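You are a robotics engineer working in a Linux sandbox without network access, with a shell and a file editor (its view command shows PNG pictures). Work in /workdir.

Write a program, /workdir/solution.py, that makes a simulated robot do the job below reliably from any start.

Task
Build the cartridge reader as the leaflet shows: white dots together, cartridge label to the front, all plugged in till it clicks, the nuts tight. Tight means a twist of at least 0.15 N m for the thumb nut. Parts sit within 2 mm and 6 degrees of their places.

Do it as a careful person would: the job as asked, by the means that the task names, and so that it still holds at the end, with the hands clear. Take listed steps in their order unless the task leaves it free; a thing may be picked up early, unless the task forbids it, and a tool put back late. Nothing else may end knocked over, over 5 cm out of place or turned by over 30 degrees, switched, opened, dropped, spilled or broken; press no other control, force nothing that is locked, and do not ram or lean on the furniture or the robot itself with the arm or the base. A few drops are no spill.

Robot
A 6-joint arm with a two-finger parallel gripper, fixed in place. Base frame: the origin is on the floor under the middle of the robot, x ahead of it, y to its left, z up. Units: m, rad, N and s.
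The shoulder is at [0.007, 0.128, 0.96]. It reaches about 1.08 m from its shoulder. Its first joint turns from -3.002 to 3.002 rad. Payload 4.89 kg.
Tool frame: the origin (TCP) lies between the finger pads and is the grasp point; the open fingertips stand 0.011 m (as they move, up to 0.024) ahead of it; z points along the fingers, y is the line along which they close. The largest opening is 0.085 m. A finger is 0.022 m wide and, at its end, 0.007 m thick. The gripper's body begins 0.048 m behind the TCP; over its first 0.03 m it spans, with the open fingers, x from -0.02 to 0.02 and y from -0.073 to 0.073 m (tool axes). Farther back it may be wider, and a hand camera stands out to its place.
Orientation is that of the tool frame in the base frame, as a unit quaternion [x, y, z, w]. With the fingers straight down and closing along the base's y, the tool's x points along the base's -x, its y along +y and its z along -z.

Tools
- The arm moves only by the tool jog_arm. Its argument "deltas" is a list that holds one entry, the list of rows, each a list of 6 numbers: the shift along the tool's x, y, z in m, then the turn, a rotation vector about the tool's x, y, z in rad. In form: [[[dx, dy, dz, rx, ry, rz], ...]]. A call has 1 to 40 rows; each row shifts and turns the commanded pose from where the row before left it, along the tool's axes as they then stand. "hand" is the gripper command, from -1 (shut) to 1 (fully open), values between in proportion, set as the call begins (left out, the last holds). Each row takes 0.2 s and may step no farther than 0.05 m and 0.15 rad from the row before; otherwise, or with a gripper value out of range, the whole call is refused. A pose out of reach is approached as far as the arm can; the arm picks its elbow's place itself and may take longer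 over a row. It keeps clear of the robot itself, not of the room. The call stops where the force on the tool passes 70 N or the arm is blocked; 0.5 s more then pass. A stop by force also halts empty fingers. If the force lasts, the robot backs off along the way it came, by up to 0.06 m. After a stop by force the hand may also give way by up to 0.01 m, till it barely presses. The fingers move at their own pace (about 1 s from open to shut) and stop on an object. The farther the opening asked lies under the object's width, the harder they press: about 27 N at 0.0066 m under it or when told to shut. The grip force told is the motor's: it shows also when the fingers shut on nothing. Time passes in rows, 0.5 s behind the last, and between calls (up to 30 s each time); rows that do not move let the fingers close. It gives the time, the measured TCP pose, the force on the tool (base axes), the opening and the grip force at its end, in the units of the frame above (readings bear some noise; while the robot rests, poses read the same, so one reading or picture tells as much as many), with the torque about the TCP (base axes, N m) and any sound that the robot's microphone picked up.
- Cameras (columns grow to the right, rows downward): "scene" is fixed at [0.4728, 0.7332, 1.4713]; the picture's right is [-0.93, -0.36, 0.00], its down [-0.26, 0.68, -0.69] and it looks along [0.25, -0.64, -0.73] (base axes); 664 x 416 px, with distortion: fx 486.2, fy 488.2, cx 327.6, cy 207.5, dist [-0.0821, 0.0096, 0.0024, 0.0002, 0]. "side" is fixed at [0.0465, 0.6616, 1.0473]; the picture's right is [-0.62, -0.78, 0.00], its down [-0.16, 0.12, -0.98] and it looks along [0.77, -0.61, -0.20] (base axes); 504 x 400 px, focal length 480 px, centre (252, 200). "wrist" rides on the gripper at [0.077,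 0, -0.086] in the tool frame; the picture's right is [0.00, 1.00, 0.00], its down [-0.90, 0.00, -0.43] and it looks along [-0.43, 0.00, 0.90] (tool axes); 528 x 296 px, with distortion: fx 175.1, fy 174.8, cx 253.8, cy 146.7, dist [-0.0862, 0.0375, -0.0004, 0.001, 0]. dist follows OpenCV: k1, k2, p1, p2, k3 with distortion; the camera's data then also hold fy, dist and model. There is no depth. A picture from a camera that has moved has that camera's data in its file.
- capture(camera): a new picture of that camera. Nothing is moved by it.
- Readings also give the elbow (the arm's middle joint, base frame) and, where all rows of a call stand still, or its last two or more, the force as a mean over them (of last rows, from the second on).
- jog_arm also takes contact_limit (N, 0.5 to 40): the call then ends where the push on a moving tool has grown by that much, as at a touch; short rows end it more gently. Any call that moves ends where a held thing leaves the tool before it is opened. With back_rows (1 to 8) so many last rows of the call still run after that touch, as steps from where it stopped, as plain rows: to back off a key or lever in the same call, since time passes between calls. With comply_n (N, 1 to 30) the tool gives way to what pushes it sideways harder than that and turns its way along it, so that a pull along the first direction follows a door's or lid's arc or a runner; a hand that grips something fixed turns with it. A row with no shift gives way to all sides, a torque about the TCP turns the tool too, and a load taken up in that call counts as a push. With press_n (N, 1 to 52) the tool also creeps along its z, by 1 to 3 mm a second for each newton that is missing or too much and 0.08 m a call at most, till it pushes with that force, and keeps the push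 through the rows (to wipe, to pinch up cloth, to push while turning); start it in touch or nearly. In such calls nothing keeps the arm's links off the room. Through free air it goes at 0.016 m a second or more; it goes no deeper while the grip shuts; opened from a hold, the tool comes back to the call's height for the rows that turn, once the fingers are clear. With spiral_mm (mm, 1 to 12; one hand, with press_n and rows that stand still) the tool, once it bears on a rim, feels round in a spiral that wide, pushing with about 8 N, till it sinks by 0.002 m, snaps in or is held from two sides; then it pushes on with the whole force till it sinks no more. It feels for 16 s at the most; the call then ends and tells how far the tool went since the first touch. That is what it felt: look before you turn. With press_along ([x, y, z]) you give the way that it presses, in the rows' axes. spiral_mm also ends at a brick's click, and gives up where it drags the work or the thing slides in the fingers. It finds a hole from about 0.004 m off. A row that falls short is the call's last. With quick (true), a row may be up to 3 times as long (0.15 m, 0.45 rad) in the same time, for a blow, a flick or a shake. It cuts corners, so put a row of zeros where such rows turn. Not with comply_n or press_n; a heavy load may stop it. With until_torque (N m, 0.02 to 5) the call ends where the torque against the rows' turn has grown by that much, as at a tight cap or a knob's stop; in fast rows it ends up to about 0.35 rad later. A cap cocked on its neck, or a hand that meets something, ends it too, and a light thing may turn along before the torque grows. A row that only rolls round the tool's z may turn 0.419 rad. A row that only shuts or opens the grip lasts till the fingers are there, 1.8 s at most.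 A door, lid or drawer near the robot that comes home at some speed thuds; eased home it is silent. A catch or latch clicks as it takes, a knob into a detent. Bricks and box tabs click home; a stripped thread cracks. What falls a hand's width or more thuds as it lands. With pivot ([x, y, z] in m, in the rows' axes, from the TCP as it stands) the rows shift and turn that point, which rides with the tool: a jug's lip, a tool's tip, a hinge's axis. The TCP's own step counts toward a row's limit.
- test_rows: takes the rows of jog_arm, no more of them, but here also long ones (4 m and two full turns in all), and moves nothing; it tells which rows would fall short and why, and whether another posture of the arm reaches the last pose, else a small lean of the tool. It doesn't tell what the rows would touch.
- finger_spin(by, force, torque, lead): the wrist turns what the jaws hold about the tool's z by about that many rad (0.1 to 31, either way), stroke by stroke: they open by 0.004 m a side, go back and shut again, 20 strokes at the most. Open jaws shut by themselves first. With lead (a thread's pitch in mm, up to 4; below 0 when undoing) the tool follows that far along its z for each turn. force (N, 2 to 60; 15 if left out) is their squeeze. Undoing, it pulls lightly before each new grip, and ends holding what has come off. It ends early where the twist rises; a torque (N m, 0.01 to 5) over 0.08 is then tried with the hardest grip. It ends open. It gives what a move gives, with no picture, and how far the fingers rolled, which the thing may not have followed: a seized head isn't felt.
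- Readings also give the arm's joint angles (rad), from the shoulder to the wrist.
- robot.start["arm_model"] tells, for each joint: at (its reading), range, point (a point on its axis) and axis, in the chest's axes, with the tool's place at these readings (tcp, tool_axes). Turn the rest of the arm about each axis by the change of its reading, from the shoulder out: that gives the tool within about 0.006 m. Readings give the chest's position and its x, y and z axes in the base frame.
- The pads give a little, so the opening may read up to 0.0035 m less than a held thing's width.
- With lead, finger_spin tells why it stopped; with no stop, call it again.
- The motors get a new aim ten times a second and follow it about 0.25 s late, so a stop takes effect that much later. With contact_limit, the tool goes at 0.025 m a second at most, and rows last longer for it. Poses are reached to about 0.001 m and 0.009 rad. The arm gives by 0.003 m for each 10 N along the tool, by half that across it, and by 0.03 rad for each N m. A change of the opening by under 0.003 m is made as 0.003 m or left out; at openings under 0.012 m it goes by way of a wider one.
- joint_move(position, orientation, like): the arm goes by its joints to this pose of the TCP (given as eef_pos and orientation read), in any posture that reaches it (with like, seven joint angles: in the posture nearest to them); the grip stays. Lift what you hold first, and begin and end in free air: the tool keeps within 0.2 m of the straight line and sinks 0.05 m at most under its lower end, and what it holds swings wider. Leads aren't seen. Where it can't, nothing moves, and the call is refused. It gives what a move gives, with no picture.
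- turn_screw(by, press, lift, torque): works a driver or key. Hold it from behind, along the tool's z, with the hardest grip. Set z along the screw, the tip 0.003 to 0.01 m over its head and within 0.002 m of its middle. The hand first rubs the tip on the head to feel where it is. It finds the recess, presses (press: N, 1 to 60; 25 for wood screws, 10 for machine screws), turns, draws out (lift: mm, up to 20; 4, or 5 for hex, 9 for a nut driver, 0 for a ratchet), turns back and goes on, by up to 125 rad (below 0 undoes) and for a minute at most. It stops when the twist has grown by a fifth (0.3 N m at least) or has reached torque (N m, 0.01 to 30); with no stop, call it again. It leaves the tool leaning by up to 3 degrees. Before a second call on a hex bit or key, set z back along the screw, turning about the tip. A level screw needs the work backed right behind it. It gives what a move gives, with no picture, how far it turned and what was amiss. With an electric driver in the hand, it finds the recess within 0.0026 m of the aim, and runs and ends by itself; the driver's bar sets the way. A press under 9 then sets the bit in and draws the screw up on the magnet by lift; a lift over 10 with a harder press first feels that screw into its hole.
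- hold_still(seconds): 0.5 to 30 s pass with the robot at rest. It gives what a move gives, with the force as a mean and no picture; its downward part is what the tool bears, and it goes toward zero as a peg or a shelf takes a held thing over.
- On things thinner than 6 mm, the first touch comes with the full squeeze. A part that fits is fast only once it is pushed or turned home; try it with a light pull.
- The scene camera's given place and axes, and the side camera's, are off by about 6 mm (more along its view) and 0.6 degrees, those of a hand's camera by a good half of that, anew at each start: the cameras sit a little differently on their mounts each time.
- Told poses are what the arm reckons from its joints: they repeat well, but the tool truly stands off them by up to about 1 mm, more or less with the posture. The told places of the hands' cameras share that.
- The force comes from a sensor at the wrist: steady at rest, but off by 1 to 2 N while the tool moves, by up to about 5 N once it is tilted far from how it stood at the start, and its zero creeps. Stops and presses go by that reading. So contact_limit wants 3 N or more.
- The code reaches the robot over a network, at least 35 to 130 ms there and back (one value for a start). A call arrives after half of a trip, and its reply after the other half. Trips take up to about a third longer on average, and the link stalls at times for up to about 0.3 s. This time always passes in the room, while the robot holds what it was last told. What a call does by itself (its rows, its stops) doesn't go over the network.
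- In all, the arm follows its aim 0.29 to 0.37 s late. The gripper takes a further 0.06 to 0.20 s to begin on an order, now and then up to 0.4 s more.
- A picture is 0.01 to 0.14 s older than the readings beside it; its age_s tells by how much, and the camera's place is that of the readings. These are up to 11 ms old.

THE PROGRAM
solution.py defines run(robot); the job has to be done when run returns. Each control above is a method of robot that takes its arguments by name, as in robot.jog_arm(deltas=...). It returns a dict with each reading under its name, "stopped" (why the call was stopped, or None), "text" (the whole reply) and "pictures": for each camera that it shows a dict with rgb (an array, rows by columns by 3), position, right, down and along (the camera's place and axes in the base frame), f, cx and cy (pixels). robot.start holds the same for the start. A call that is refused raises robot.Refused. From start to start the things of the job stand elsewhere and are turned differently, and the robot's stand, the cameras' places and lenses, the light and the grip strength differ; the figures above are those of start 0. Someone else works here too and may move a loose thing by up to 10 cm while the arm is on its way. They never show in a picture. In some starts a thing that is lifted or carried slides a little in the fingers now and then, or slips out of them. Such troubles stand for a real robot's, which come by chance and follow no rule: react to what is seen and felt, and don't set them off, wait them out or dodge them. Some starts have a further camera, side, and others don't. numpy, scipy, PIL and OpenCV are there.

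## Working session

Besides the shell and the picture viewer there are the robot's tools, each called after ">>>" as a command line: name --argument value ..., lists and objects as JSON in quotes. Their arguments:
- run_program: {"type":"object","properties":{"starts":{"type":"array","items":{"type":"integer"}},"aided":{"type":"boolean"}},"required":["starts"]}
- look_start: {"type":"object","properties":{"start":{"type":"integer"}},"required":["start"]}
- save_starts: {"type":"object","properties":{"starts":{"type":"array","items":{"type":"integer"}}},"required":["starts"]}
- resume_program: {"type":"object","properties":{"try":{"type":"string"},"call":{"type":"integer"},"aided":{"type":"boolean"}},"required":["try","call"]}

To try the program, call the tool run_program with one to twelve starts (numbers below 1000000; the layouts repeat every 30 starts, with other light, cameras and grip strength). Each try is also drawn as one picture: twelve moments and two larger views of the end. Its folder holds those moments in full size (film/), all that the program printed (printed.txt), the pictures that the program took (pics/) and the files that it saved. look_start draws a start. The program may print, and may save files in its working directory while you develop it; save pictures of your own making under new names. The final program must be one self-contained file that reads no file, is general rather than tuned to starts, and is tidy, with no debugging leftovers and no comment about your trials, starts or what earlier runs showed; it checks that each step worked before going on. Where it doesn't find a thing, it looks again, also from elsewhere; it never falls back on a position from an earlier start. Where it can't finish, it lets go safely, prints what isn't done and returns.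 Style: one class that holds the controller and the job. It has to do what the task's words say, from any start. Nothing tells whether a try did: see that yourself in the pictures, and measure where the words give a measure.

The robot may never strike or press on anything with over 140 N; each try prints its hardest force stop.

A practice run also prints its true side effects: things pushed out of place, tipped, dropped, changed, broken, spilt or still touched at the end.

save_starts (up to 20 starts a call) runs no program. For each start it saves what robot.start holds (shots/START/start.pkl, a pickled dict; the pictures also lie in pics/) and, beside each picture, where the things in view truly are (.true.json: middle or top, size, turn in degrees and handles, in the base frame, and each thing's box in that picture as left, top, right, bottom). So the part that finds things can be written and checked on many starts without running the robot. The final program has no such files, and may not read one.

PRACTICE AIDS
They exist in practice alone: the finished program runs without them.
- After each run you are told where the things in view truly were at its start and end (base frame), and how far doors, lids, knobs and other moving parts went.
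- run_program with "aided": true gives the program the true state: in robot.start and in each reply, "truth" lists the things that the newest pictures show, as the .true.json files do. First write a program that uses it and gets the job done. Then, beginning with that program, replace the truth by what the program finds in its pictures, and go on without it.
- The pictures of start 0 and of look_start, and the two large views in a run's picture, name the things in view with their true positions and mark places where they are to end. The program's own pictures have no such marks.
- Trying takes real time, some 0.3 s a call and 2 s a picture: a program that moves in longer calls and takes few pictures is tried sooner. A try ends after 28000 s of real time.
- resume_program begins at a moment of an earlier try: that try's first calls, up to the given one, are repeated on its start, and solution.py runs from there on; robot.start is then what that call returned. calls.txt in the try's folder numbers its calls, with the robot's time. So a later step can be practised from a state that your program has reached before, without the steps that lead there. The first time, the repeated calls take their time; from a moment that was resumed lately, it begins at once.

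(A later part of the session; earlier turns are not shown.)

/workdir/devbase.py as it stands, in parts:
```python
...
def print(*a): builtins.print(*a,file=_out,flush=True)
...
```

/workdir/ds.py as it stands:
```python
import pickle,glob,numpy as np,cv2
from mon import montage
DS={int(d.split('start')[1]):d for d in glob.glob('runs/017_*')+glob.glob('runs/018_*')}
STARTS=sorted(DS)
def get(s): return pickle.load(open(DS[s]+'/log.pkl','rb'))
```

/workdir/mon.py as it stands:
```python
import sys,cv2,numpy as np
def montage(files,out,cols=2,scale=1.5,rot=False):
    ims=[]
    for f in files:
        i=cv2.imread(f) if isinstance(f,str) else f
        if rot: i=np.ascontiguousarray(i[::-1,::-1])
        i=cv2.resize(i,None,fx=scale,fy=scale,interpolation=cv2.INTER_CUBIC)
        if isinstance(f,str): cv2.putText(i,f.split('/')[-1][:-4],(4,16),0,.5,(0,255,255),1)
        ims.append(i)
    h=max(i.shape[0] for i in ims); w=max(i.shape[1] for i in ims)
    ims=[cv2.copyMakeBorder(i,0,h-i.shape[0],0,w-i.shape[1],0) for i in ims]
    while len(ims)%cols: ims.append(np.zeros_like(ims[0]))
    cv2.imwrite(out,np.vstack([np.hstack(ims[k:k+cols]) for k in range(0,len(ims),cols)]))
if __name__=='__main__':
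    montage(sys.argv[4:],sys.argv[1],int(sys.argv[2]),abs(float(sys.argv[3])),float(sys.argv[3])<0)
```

View /workdir/v/a.png

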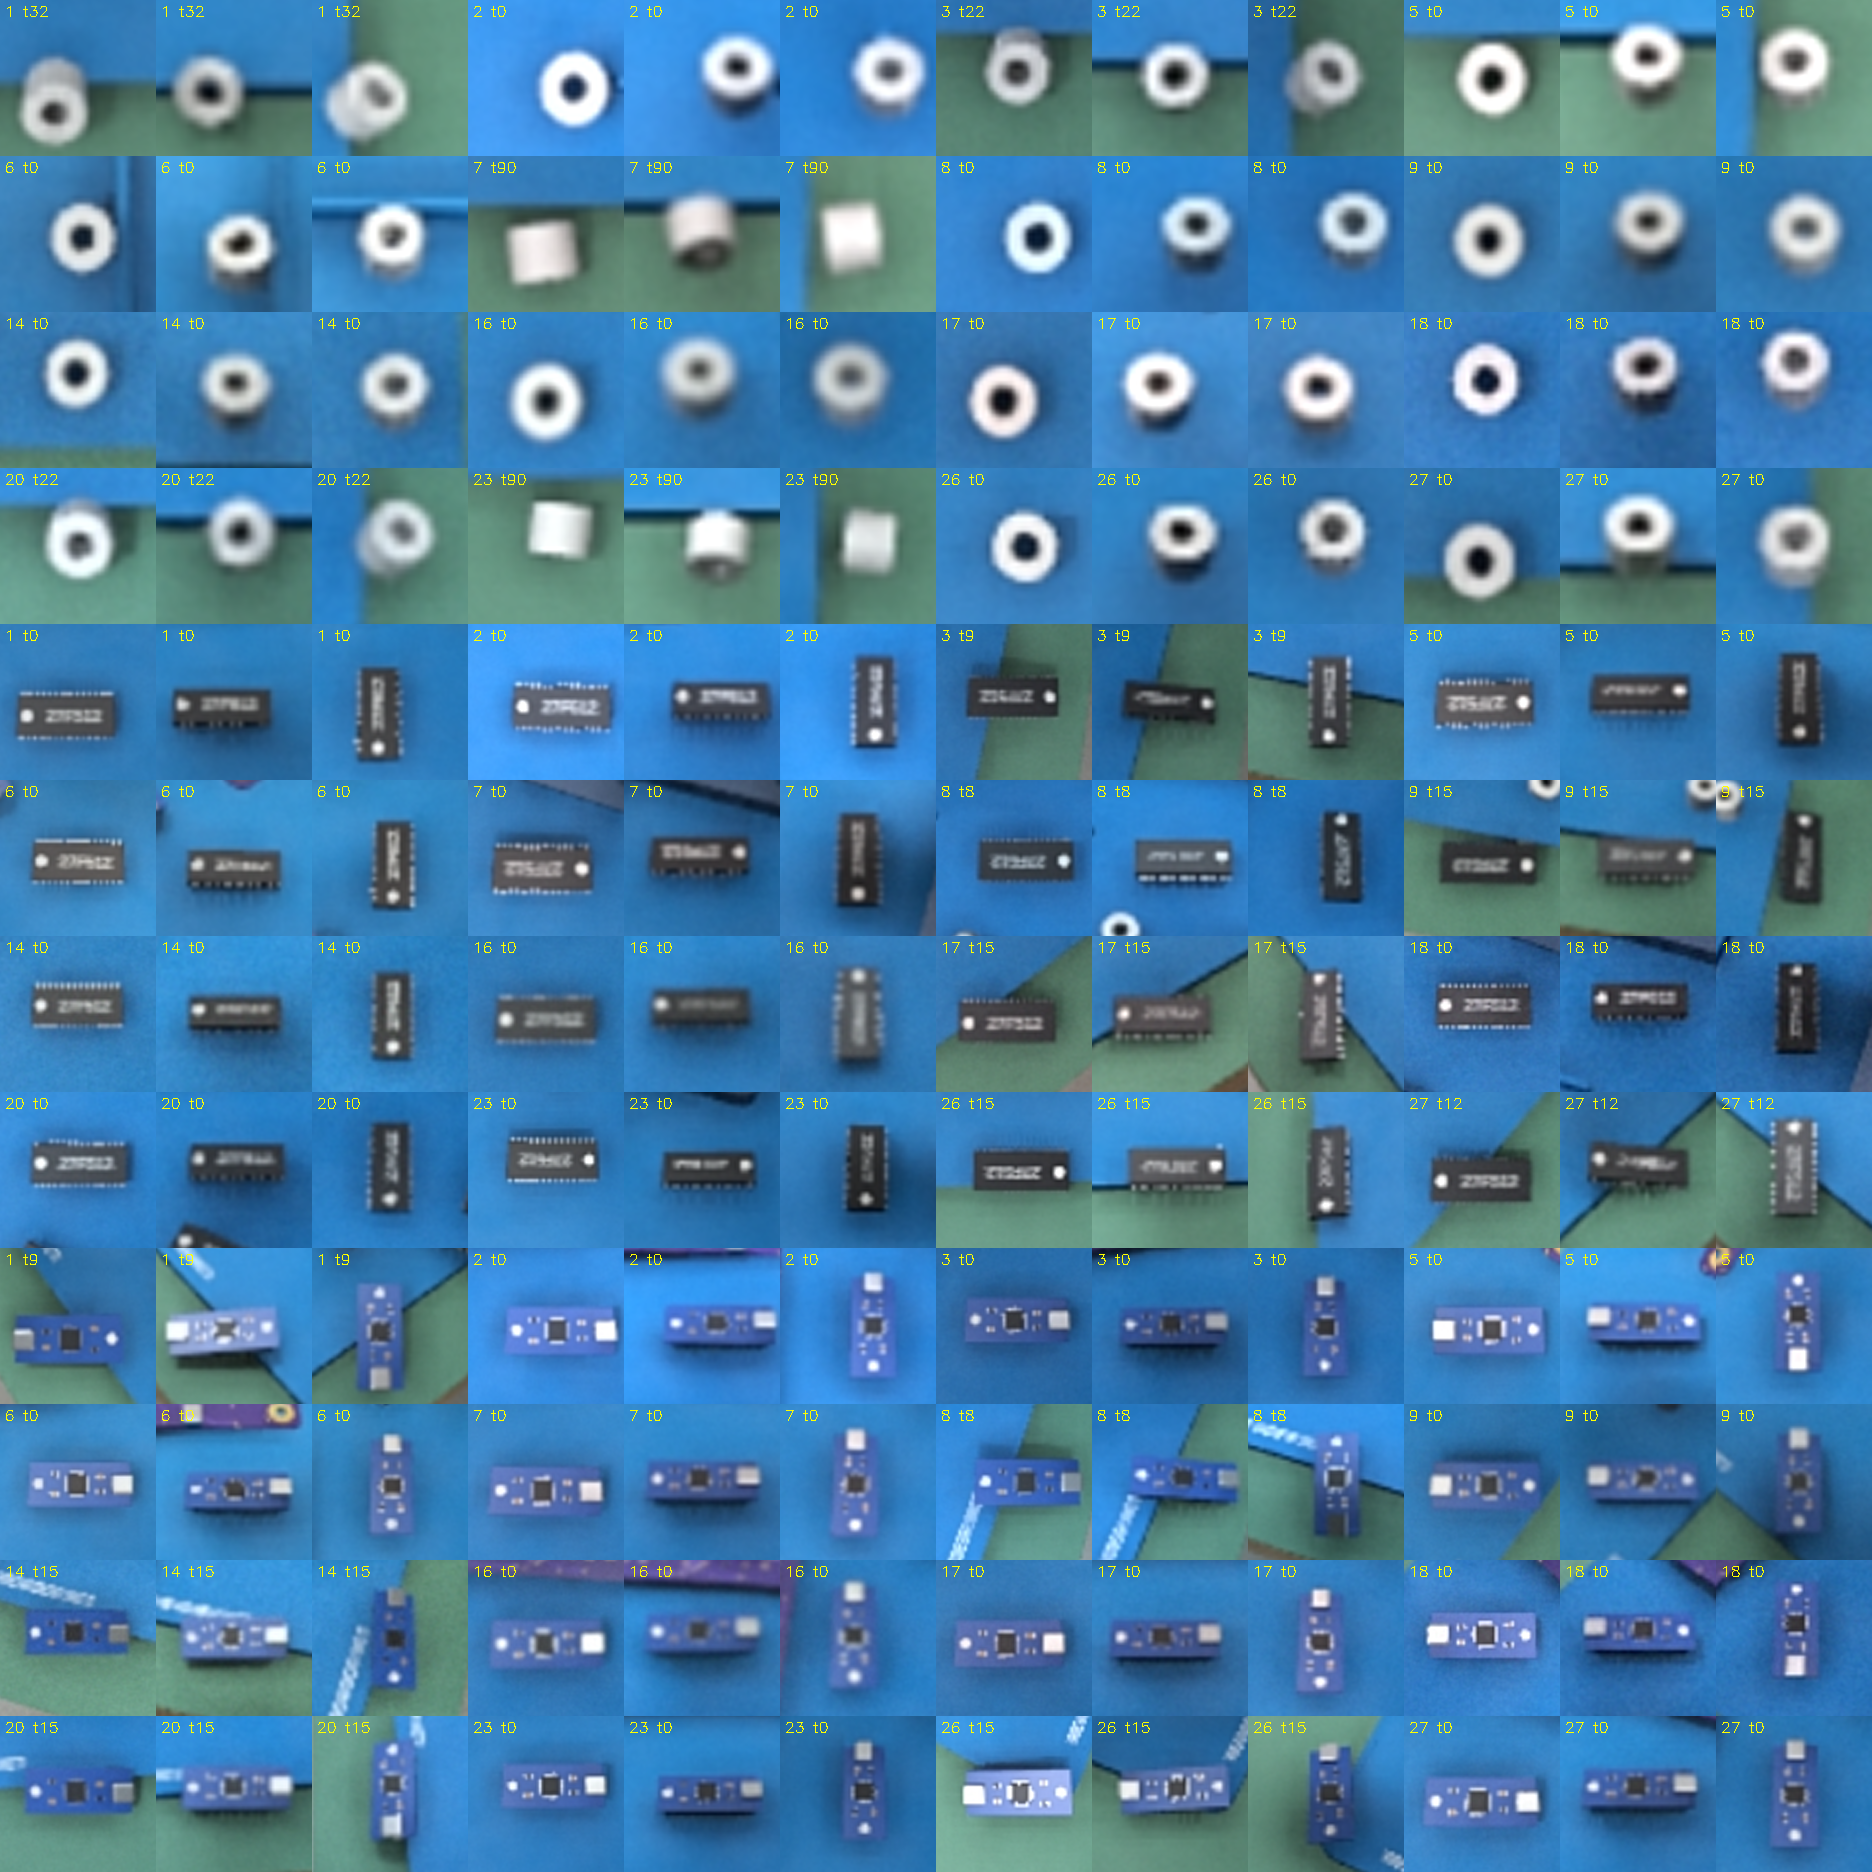

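View /workdir/v/b.png

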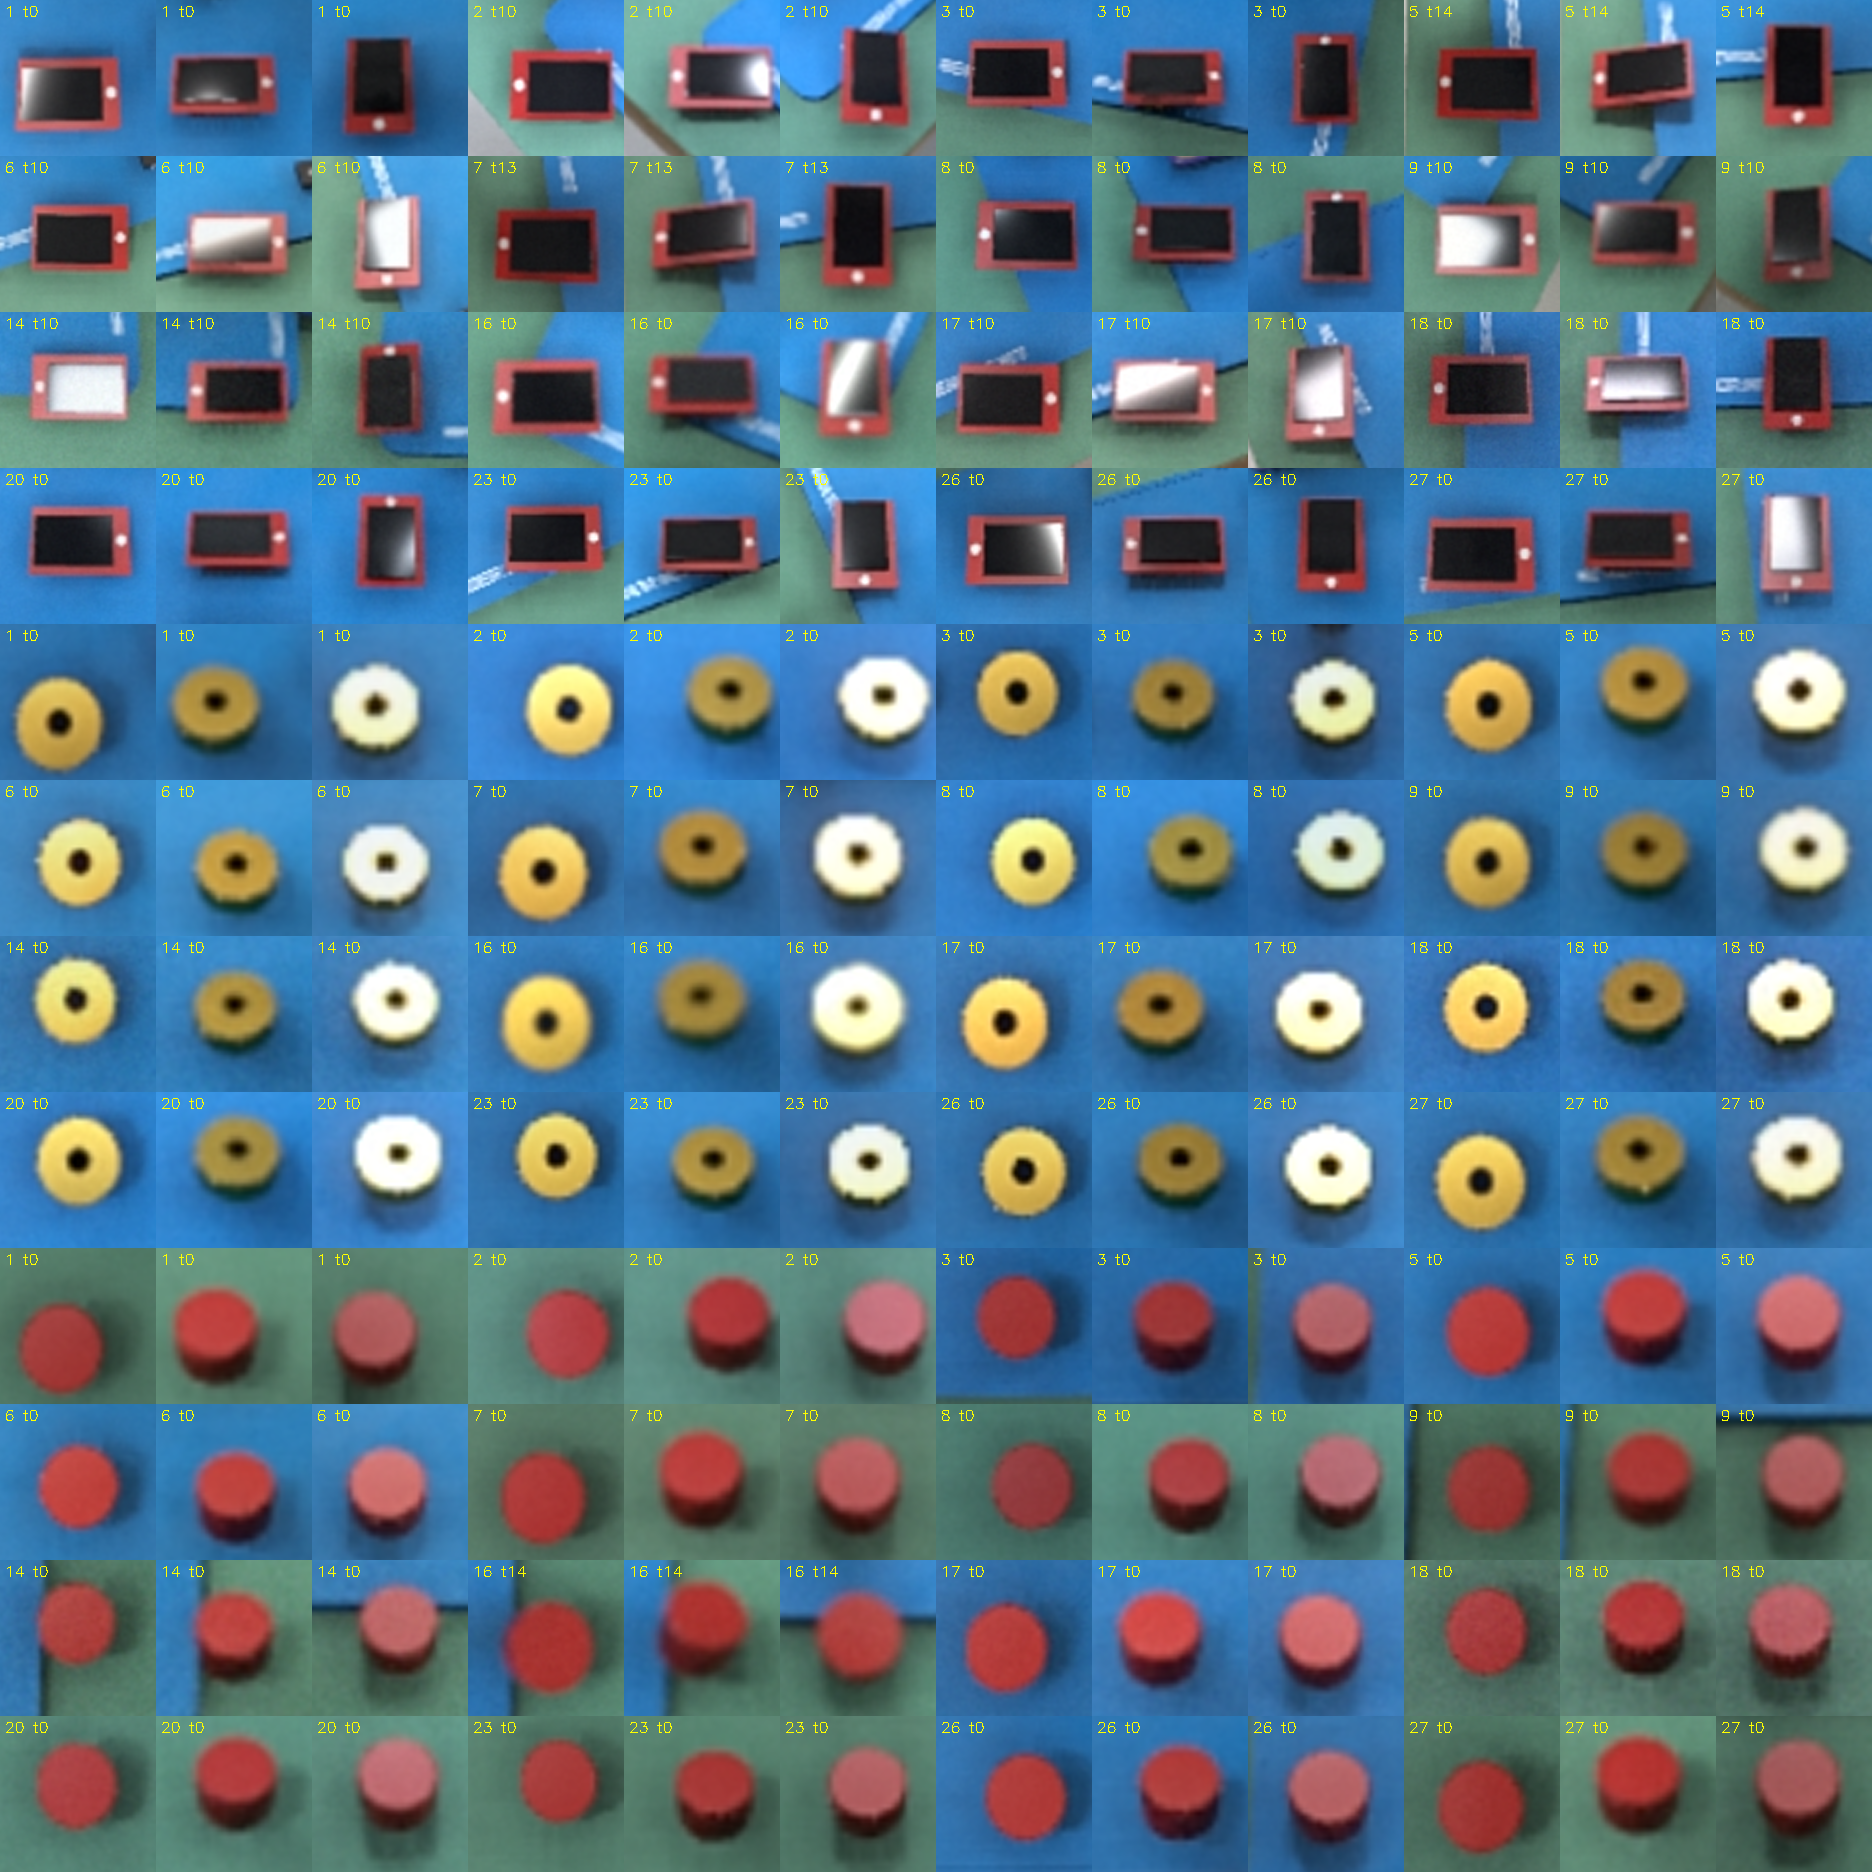

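```bash
cd /workdir; cat > t2.py <<'E'
from ds import *
ims=[]
for s in [2,9,16]:
    L=get(s)
    ims+=[p['rgb'][...,::-1] for p in L[7:15]]
montage(ims,'v/a.png',4,.9,True)
p=L[0]; print({k:v for k,v in p.items() if k not in('rgb','truth','all')})
for s in STARTS: p=get(s)[0]; print(s,p['f'],p['fy'],p['cx'],p['cy'],p['dist'])
E
python3 t2.py
```

```text
{'position': array([0.5123, 0.0886, 1.1744]), 'right': array([-5.0e-04,  1.0e+00,  2.8e-03]), 'down': array([ 0.833 , -0.0011,  0.5532]), 'along': array([ 0.5532,  0.0026, -0.833 ]), 'f': 175.1, 'cx': 253.8, 'cy': 146.7, 'fy': 174.8, 'dist': array([-0.0862,  0.0375, -0.0004,  0.001 ,  0.    ]), 'model': 'radial', 'age_s': 0.045, 'tag': 'lookout', 'eef': [0.5998, 0.0897, 1.1002], 'quat': [-0.001, 0.997, 0.002, 0.072], 'width': 0.0852, 'q': [-0.091, 0.021, 0.0, 1.702, 1.864, 1.555, -0.091], 'base': array([0.735, 0.086, 0.744])}
1 175.1 174.8 253.8 146.7 [-0.0862  0.0375 -0.0004  0.001   0.    ]
2 175.1 174.8 253.8 146.7 [-0.0862  0.0375 -0.0004  0.001   0.    ]
3 175.1 174.8 253.8 146.7 [-0.0862  0.0375 -0.0004  0.001   0.    ]
5 175.1 174.8 253.8 146.7 [-0.0862  0.0375 -0.0004  0.001   0.    ]
6 175.1 174.8 253.8 146.7 [-0.0862  0.0375 -0.0004  0.001   0.    ]
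7 175.1 174.8 253.8 146.7 [-0.0862  0.0375 -0.0004  0.001   0.    ]
8 175.1 174.8 253.8 146.7 [-0.0862  0.0375 -0.0004  0.001   0.    ]
9 175.1 174.8 253.8 146.7 [-0.0862  0.0375 -0.0004  0.001   0.    ]
14 175.1 174.8 253.8 146.7 [-0.0862  0.0375 -0.0004  0.001   0.    ]
16 175.1 174.8 253.8 146.7 [-0.0862  0.0375 -0.0004  0.001   0.    ]
17 175.1 174.8 253.8 146.7 [-0.0862  0.0375 -0.0004  0.001   0.    ]
18 175.1 174.8 253.8 146.7 [-0.0862  0.0375 -0.0004  0.001   0.    ]
20 175.1 174.8 253.8 146.7 [-0.0862  0.0375 -0.0004  0.001   0.    ]
23 175.1 174.8 253.8 146.7 [-0.0862  0.0375 -0.0004  0.001   0.    ]
26 175.1 174.8 253.8 146.7 [-0.0862  0.0375 -0.0004  0.001   0.    ]
27 175.1 174.8 253.8 146.7 [-0.0862  0.0375 -0.0004  0.001   0.    ]
```

View /workdir/v/a.png

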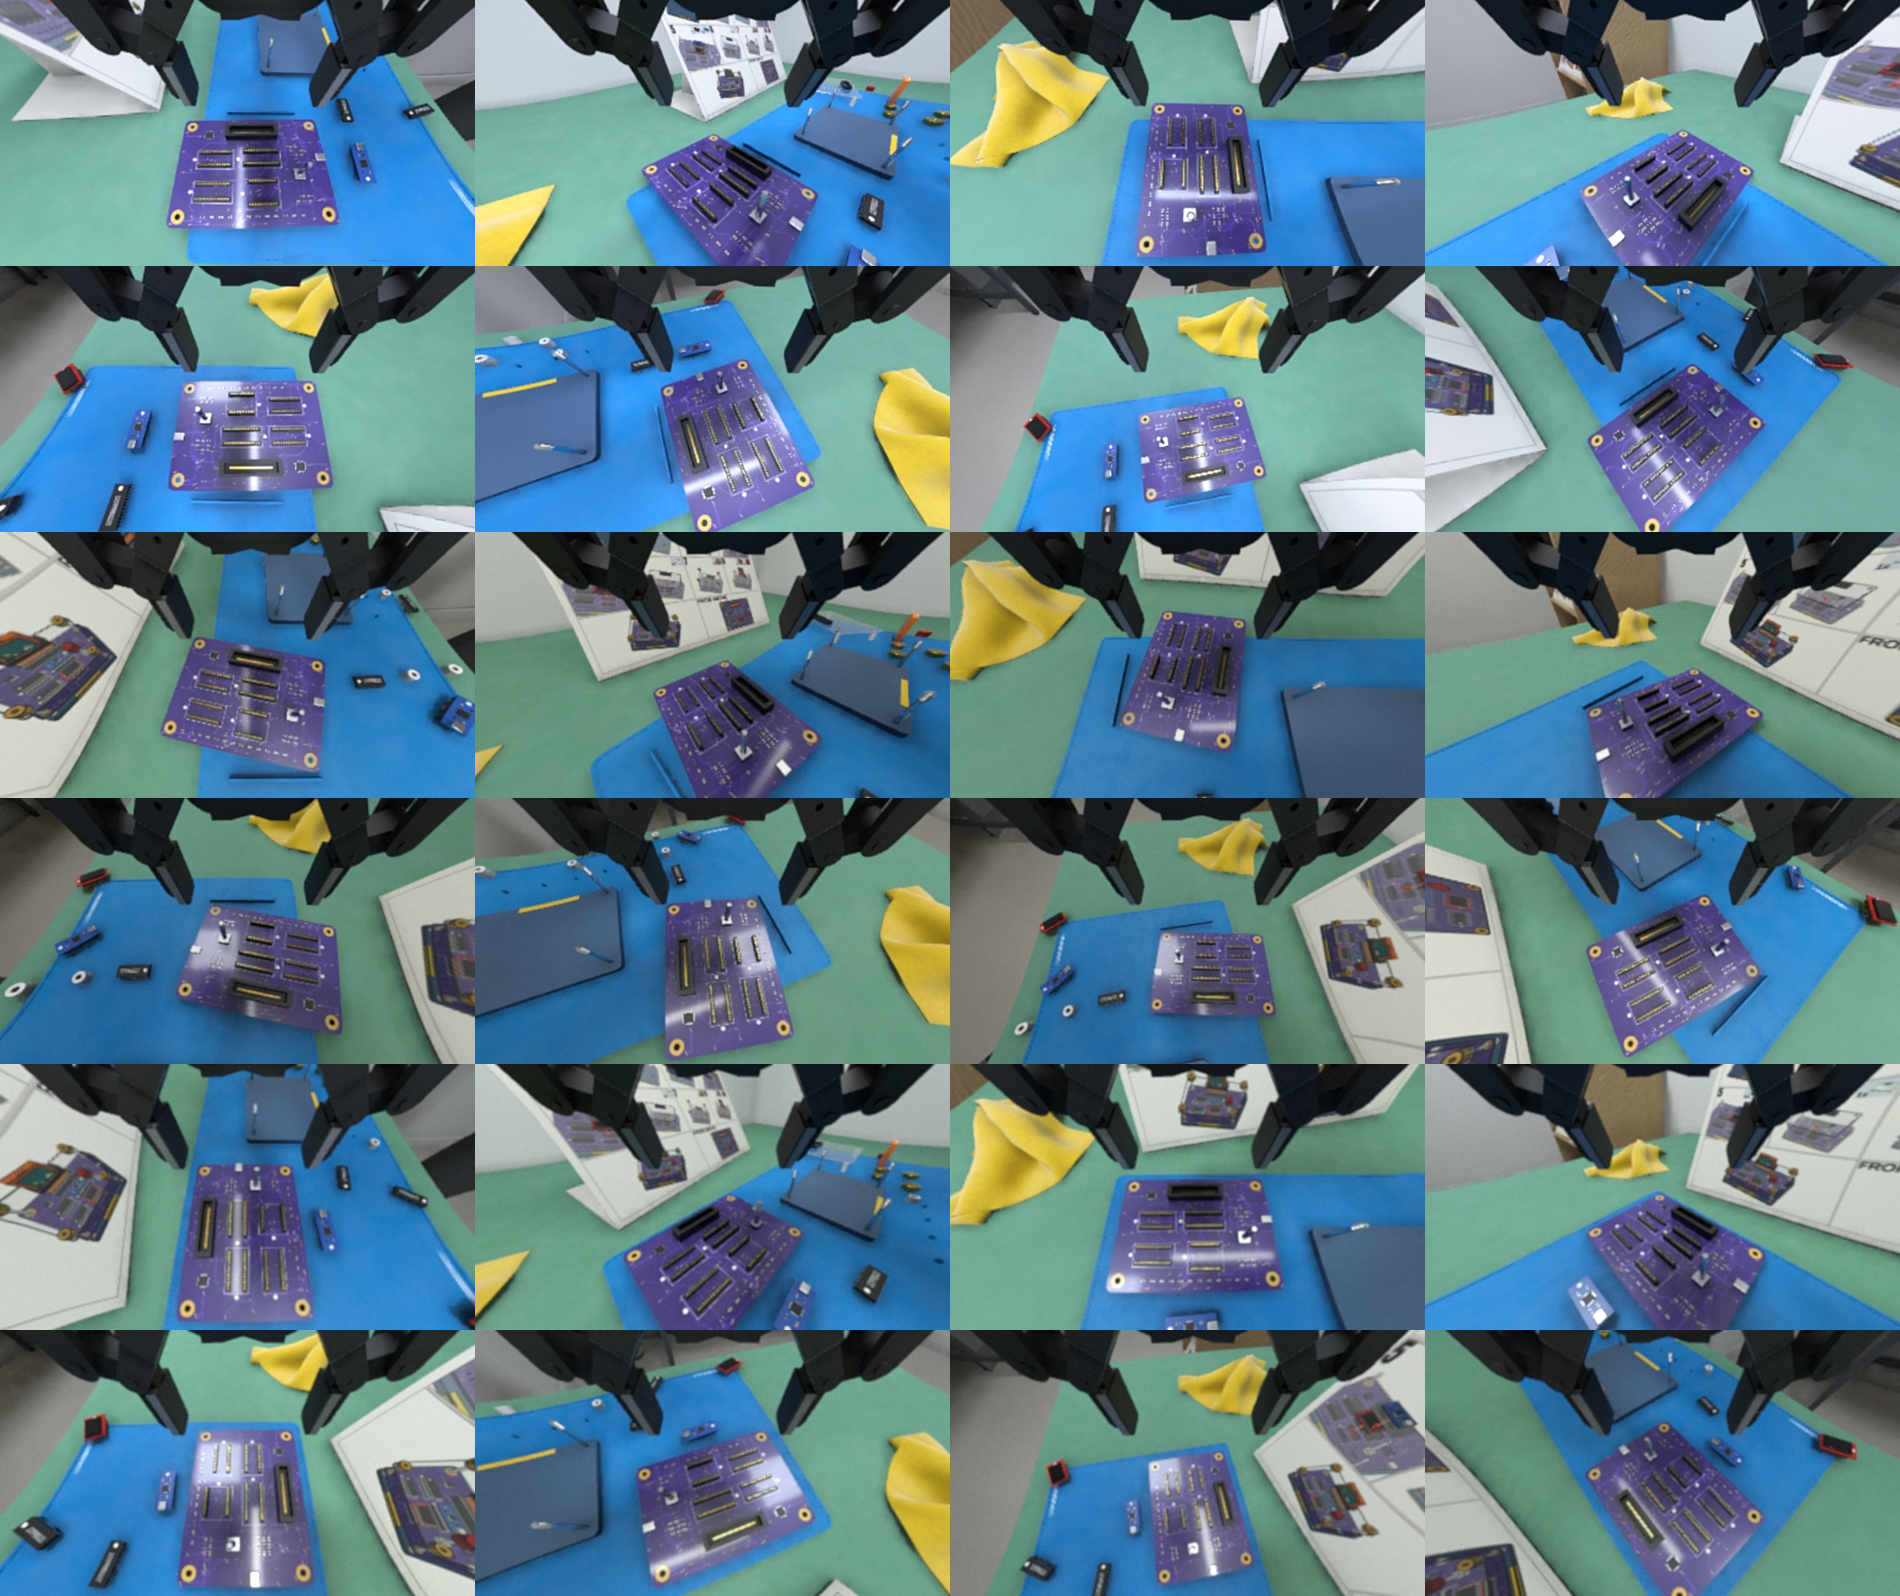

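```bash
cd /workdir; cat > lib.py <<'E'
from types import SimpleNamespace

import cv2
import numpy as np
from scipy.optimize import least_squares
from scipy.spatial.transform import Rotation

cv2.setNumThreads(1)
UP = np.array([0., 0., 1.])
STUDS = np.array([[52., 75, 0], [-52, 75, 0], [52, -75, 0], [-52, -75, 0]])
DOTS = np.array([[8., 66, 0], [-28, 66, 0], [8, 16, 0], [-30, 11, 0]])


def frame(place=(0, 0, 0), yaw=0., pitch=0., roll=0.):
    """A 4 x 4 pose from a place (mm) and three angles (degrees)."""
    pose = np.eye(4)
    pose[:3, :3] = Rotation.from_euler('ZYX', [yaw, pitch, roll], degrees=True).as_matrix()
    pose[:3, 3] = place
    return pose


def nudged(pose, step):
    """The pose shifted by step[:3] (mm) and turned by step[3:6] (degrees), along its own axes."""
    change = np.eye(4)
    change[:3, :3] = cv2.Rodrigues(np.radians(step[3:6]))[0]
    change[:3, 3] = step[:3]
    return pose @ change


def step_between(a, b):
    change = np.linalg.inv(a) @ b
    return np.r_[change[:3, 3], Rotation.from_matrix(change[:3, :3]).as_rotvec(degrees=True)]


def carry(pose, points):
    return np.asarray(points, float) @ pose[:3, :3].T + pose[:3, 3]


def yaw_of(pose):
    return np.degrees(np.arctan2(-pose[0, 1], pose[1, 1]))


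def tilt_of(pose):
    return np.degrees(np.arccos(np.clip(pose[2, 2], -1, 1)))


def wrap(angle):
    return (angle + 180) % 360 - 180


def tip_ahead(opening):
    """How far the fingertips stand ahead of the TCP."""
    return np.interp(opening, [15, 25, 35, 45, 60, 85], [24, 23.5, 22.7, 21.4, 18.4, 11.5])


def project(view, points, eye=None):
    """Pixels of points in the base frame; eye corrects the told camera."""
    eye = view.eye if eye is None else eye
    camera = nudged(view.told, eye)
    local = (np.asarray(points, float) - camera[:3, 3]) @ camera[:3, :3]
    x, y = np.moveaxis(np.clip(local[..., :2] / np.maximum(local[..., 2:], 1), -2, 2), -1, 0)
    k1, k2, p1, p2, k3 = view.dist
    r2 = x * x + y * y
    radial = 1 + r2 * (k1 + r2 * (k2 + r2 * k3))
    bent = np.stack([x * radial + 2 * p1 * x * y + p2 * (r2 + 2 * x * x),
                     y * radial + 2 * p2 * x * y + p1 * (r2 + 2 * y * y)], -1)
    return bent * view.focal * (1 + eye[8] / 100) + view.centre + eye[6:8]


def make_view(picture, tool, opening, eye):
    told = np.eye(4)
    u, _, vt = np.linalg.svd(np.array([picture['right'], picture['down'], picture['along']]).T)
    told[:3, :3], told[:3, 3] = u @ vt, np.array(picture['position']) * 1000
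    view = SimpleNamespace(
        rgb=np.asarray(picture['rgb'], np.float32), told=told, tool=tool, opening=opening, eye=eye,
        focal=np.array([picture['f'], picture.get('fy', picture['f'])]),
        centre=np.array([picture['cx'], picture['cy']]), dist=picture.get('dist', np.zeros(5)))
    view.free = unhidden(view)
    return view


def unhidden(view):
    """The mask of the pixels that the gripper doesn't cover."""
    half, tip = view.opening / 2, tip_ahead(view.opening)
    pad = [(x, half + y, tip - z) for x in (-11, 11) for y, z in ((0, 0), (8, 0), (0, 38), (14, 38))]
    link = [(x, y, z) for x in (-18, 18) for y, z in ((half, tip - 38), (half + 28, tip - 40), (80, -55), (80, -70), (8, -55))]
    body = [(x, y, z) for x, z in ((20, -46), (-20, -46), (40, -70)) for y in (-75, 75)]
    free = np.ones(view.rgb.shape[:2], np.uint8)
    for solid in (pad, link, body):
        for side in (1, -1):
            pixels = project(view, carry(view.tool, np.array(solid) * [1, side, 1]))
            cv2.fillConvexPoly(free, cv2.convexHull(pixels.round().astype(np.int32)), 0)
    return cv2.erode(free, np.ones((5, 5), np.uint8), borderValue=0)


def plan(view, pose, half, step):
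    """The view laid onto the xy plane of pose, and where that is seen; rows go with x, columns with y."""
    n = np.round(np.broadcast_to(half, 2) / step).astype(int)
    x, y = np.mgrid[-n[0]:n[0] + 1, -n[1]:n[1] + 1] * step
    pixels = project(view, carry(pose, np.stack([x, y, 0 * x], -1))).astype(np.float32)
    return (cv2.remap(view.rgb, pixels, None, cv2.INTER_CUBIC),
            cv2.remap(view.free, pixels, None, cv2.INTER_NEAREST) > 0)


def spot_mark(view, pose, point, outer, inner, reach):
    """The pixel of a bright ring or dot that lies within reach of a point of the board, or None."""
    step, margin = .4, outer + 2
    around = pose @ frame(point)
    image, seen = plan(view, around, margin + reach, step)
    n = round(margin / step)
    radius = np.hypot(*np.mgrid[-n:n + 1, -n:n + 1]) * step
    shape = cv2.GaussianBlur(((radius < outer) & (radius >= inner)).astype(np.float32), (0, 0), 1.8)
    match = cv2.matchTemplate(image @ np.float32([1, 1, -.5]), shape, cv2.TM_CCOEFF_NORMED)
    i, j = np.unravel_index(match.argmax(), match.shape)
    if match[i, j] < .75 or not 0 < min(i, j) <= max(i, j) < len(match) - 1:
        return None
    if seen[i:i + 2 * n, j:j + 2 * n].mean() < .95:
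        return None
    peak = [k + (a - c) / (a + c - 2 * b) / 2 - len(match) // 2
            for k, (a, b, c) in ((i, match[i - 1:i + 2, j]), (j, match[i, j - 1:j + 2]))]
    return project(view, carry(around, [peak[0] * step, peak[1] * step, 0]))


def board_marks(view, pose, reach):
    marks = [(point, spot_mark(view, pose, point, 6.6, 2.5, reach)) for point in STUDS]
    if reach <= 3:
        marks += [(point, spot_mark(view, pose, point, 2.2, 0, reach)) for point in DOTS]
    return [(view, point, pixel) for point, pixel in marks if pixel is not None]
E
cat >> ds.py <<'E'
from lib import *
def tool_of(p):
    T=np.eye(4);T[:3,:3]=Rotation.from_quat(p['quat']).as_matrix();T[:3,3]=np.array(p['eef'])*1000;return T
def mk(p,eye): 
    v=make_view(p,tool_of(p),p['width']*1000,eye); v.tag=p['tag']; v.target=p.get('target'); return v
def bgr(a): return np.clip(a[...,::-1],0,255).astype(np.uint8)
E
cat > t3.py <<'E'
from ds import *
import time
out={}
for s in STARTS:
    L=get(s); eye=np.zeros(9); V=[mk(p,eye) for p in L[7:15]]
    u=[u for u in L[0]['all'] if 'reader board' in u['name']][0]
    pose=frame([u['centre'][0]*1000,u['centre'][1]*1000,753],u['yaw']+90)
    t=time.process_time()
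    for reach,sel in ((12,[0,2,4,5,6,7]),(8,range(8)),(3,range(8)),(2,range(8))):
        M=[m for k in sel for m in board_marks(V[k],pose,reach)]
        pri=np.array([5,5,5,.5,.5,.5,1,1,1.])
        def f(x): return np.r_[np.concatenate([project(v,carry(nudged(pose,x[9:]),pt),x[:9])-px for v,pt,px in M]),.15*x[:9]/pri]
        r=least_squares(f,np.r_[eye,np.zeros(6)],loss='soft_l1',f_scale=.3)
        eye[:]=r.x[:9];pose=nudged(pose,r.x[9:])
    print(s,len(M),'rms %.2f'%np.sqrt(np.mean(r.fun[:-9]**2)),np.round(eye,2),np.round(pose[:3,3]-[u['centre'][0]*1000,u['centre'][1]*1000,0],1),'%.1f %.1f|%d'%(wrap(yaw_of(pose)-u['yaw']-90),tilt_of(pose),u['tilt']),'%.1fs'%(time.process_time()-t))
    out[s]=eye.copy(),pose
pickle.dump(out,open('eyes.pkl','wb'))
im=bgr(V[0].rgb).copy(); im[V[0].free==0]+=np.uint8([0,0,80]); cv2.imwrite('v/a.png',cv2.resize(im,None,fx=2,fy=2))
E
export OPENBLAS_NUM_THREADS=1; python3 t3.py 2>&1 | sed 's/  */ /g'
```

```text
1 57 rms 0.14 [-4.27 3.33 4.28 0.12 -0.21 0.42 -0.83 -0.94 -0.17] [2.000e-01 7.000e-01 7.527e+02] -0.2 0.1|0 0.8s
2 60 rms 0.17 [ 5.01 -0.94 3.7 -0.17 0.28 -0.57 -0.42 -0.53 0.02] [1.000e-01 4.000e-01 7.488e+02] 0.3 3.6|4 0.8s
3 60 rms 0.09 [ 0.6 0.24 -4. -0.09 -0.33 0.13 -0.77 -0.53 -0.39] [ 1.400e+00 -4.000e-01 7.526e+02] -0.2 0.1|0 0.8s
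5 57 rms 0.14 [ 1.48 -1.56 4.56 0.32 -0.37 0.12 -0.6 -1.33 0.22] [ 2.00e-01 -2.70e+00 7.49e+02] 0.3 3.7|4 0.8s
6 60 rms 0.17 [ 0.56 1.46 -4.48 -0.15 -0.37 0.2 -0.28 -0.53 -0.18] [-5.000e-01 -1.000e-01 7.498e+02] -0.8 5.0|5 0.9s
7 59 rms 0.20 [-2.95 -0.17 7.03 0.07 0.51 -0.68 -1.18 -1.67 -0.19] [ 5.000e-01 -4.000e-01 7.527e+02] 0.8 0.1|0 0.9s
8 56 rms 0.14 [ 3.04 -0.89 -0.75 0.08 0.19 -0.14 -0.94 -1.02 0.14] [-9.000e-01 -6.000e-01 7.523e+02] 0.1 0.1|0 0.6s
9 61 rms 0.14 [ 1.25 -0.1 3.92 0.21 -0.04 -0.37 -1.07 -0.57 -0.58] [-1.000e-01 -1.500e+00 7.492e+02] 0.4 4.2|4 1.0s
14 62 rms 0.12 [ 0.74 0.07 -6.87 0.13 -0.15 -0.25 -0.79 -0.15 0.12] [2.000e-01 1.900e+00 7.501e+02] -0.3 4.1|4 0.9s
16 60 rms 0.14 [-0.37 -1.65 7.02 -0.16 -0.38 0.41 -0.61 -1.12 -0.35] [ 6.000e-01 -6.000e-01 7.528e+02] -0.2 0.0|0 0.9s
17 55 rms 0.16 [-1.83 1. 2.13 0.04 -0.32 0.08 -0.6 -0.71 0.15] [5.000e-01 2.000e-01 7.526e+02] 0.0 0.1|0 0.9s
18 59 rms 0.16 [-2.96 -2.49 0.29 0.14 0.79 -0.27 -0.44 -0.01 0.15] [-3.000e-01 -4.400e+00 7.506e+02] 0.2 7.7|7 0.8s
20 57 rms 0.15 [-0.22 -2.45 -0.28 0.01 0.15 0.21 -0.51 -0.68 0.14] [8.000e-01 2.000e-01 7.522e+02] -0.5 0.1|0 0.8s
23 59 rms 0.18 [ 0.74 -1.65 -7.1 -0.14 0.28 0.29 -0.92 -0.9 -0.14] [ 1.00e-01 -3.00e-01 7.53e+02] -0.0 0.1|0 0.8s
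26 57 rms 0.18 [ 0.36 -0.03 1.04 0.35 -0.09 0.27 -0.81 -0.8 -0.32] [-3.000e-01 -1.500e+00 7.524e+02] -0.2 0.1|0 0.7s
27 59 rms 0.16 [-0.77 -1.74 7.47 -0.31 0.25 0.01 -0.48 -0.33 0.26] [2.000e-01 8.000e-01 7.526e+02] -0.2 0.1|0 0.7s
```

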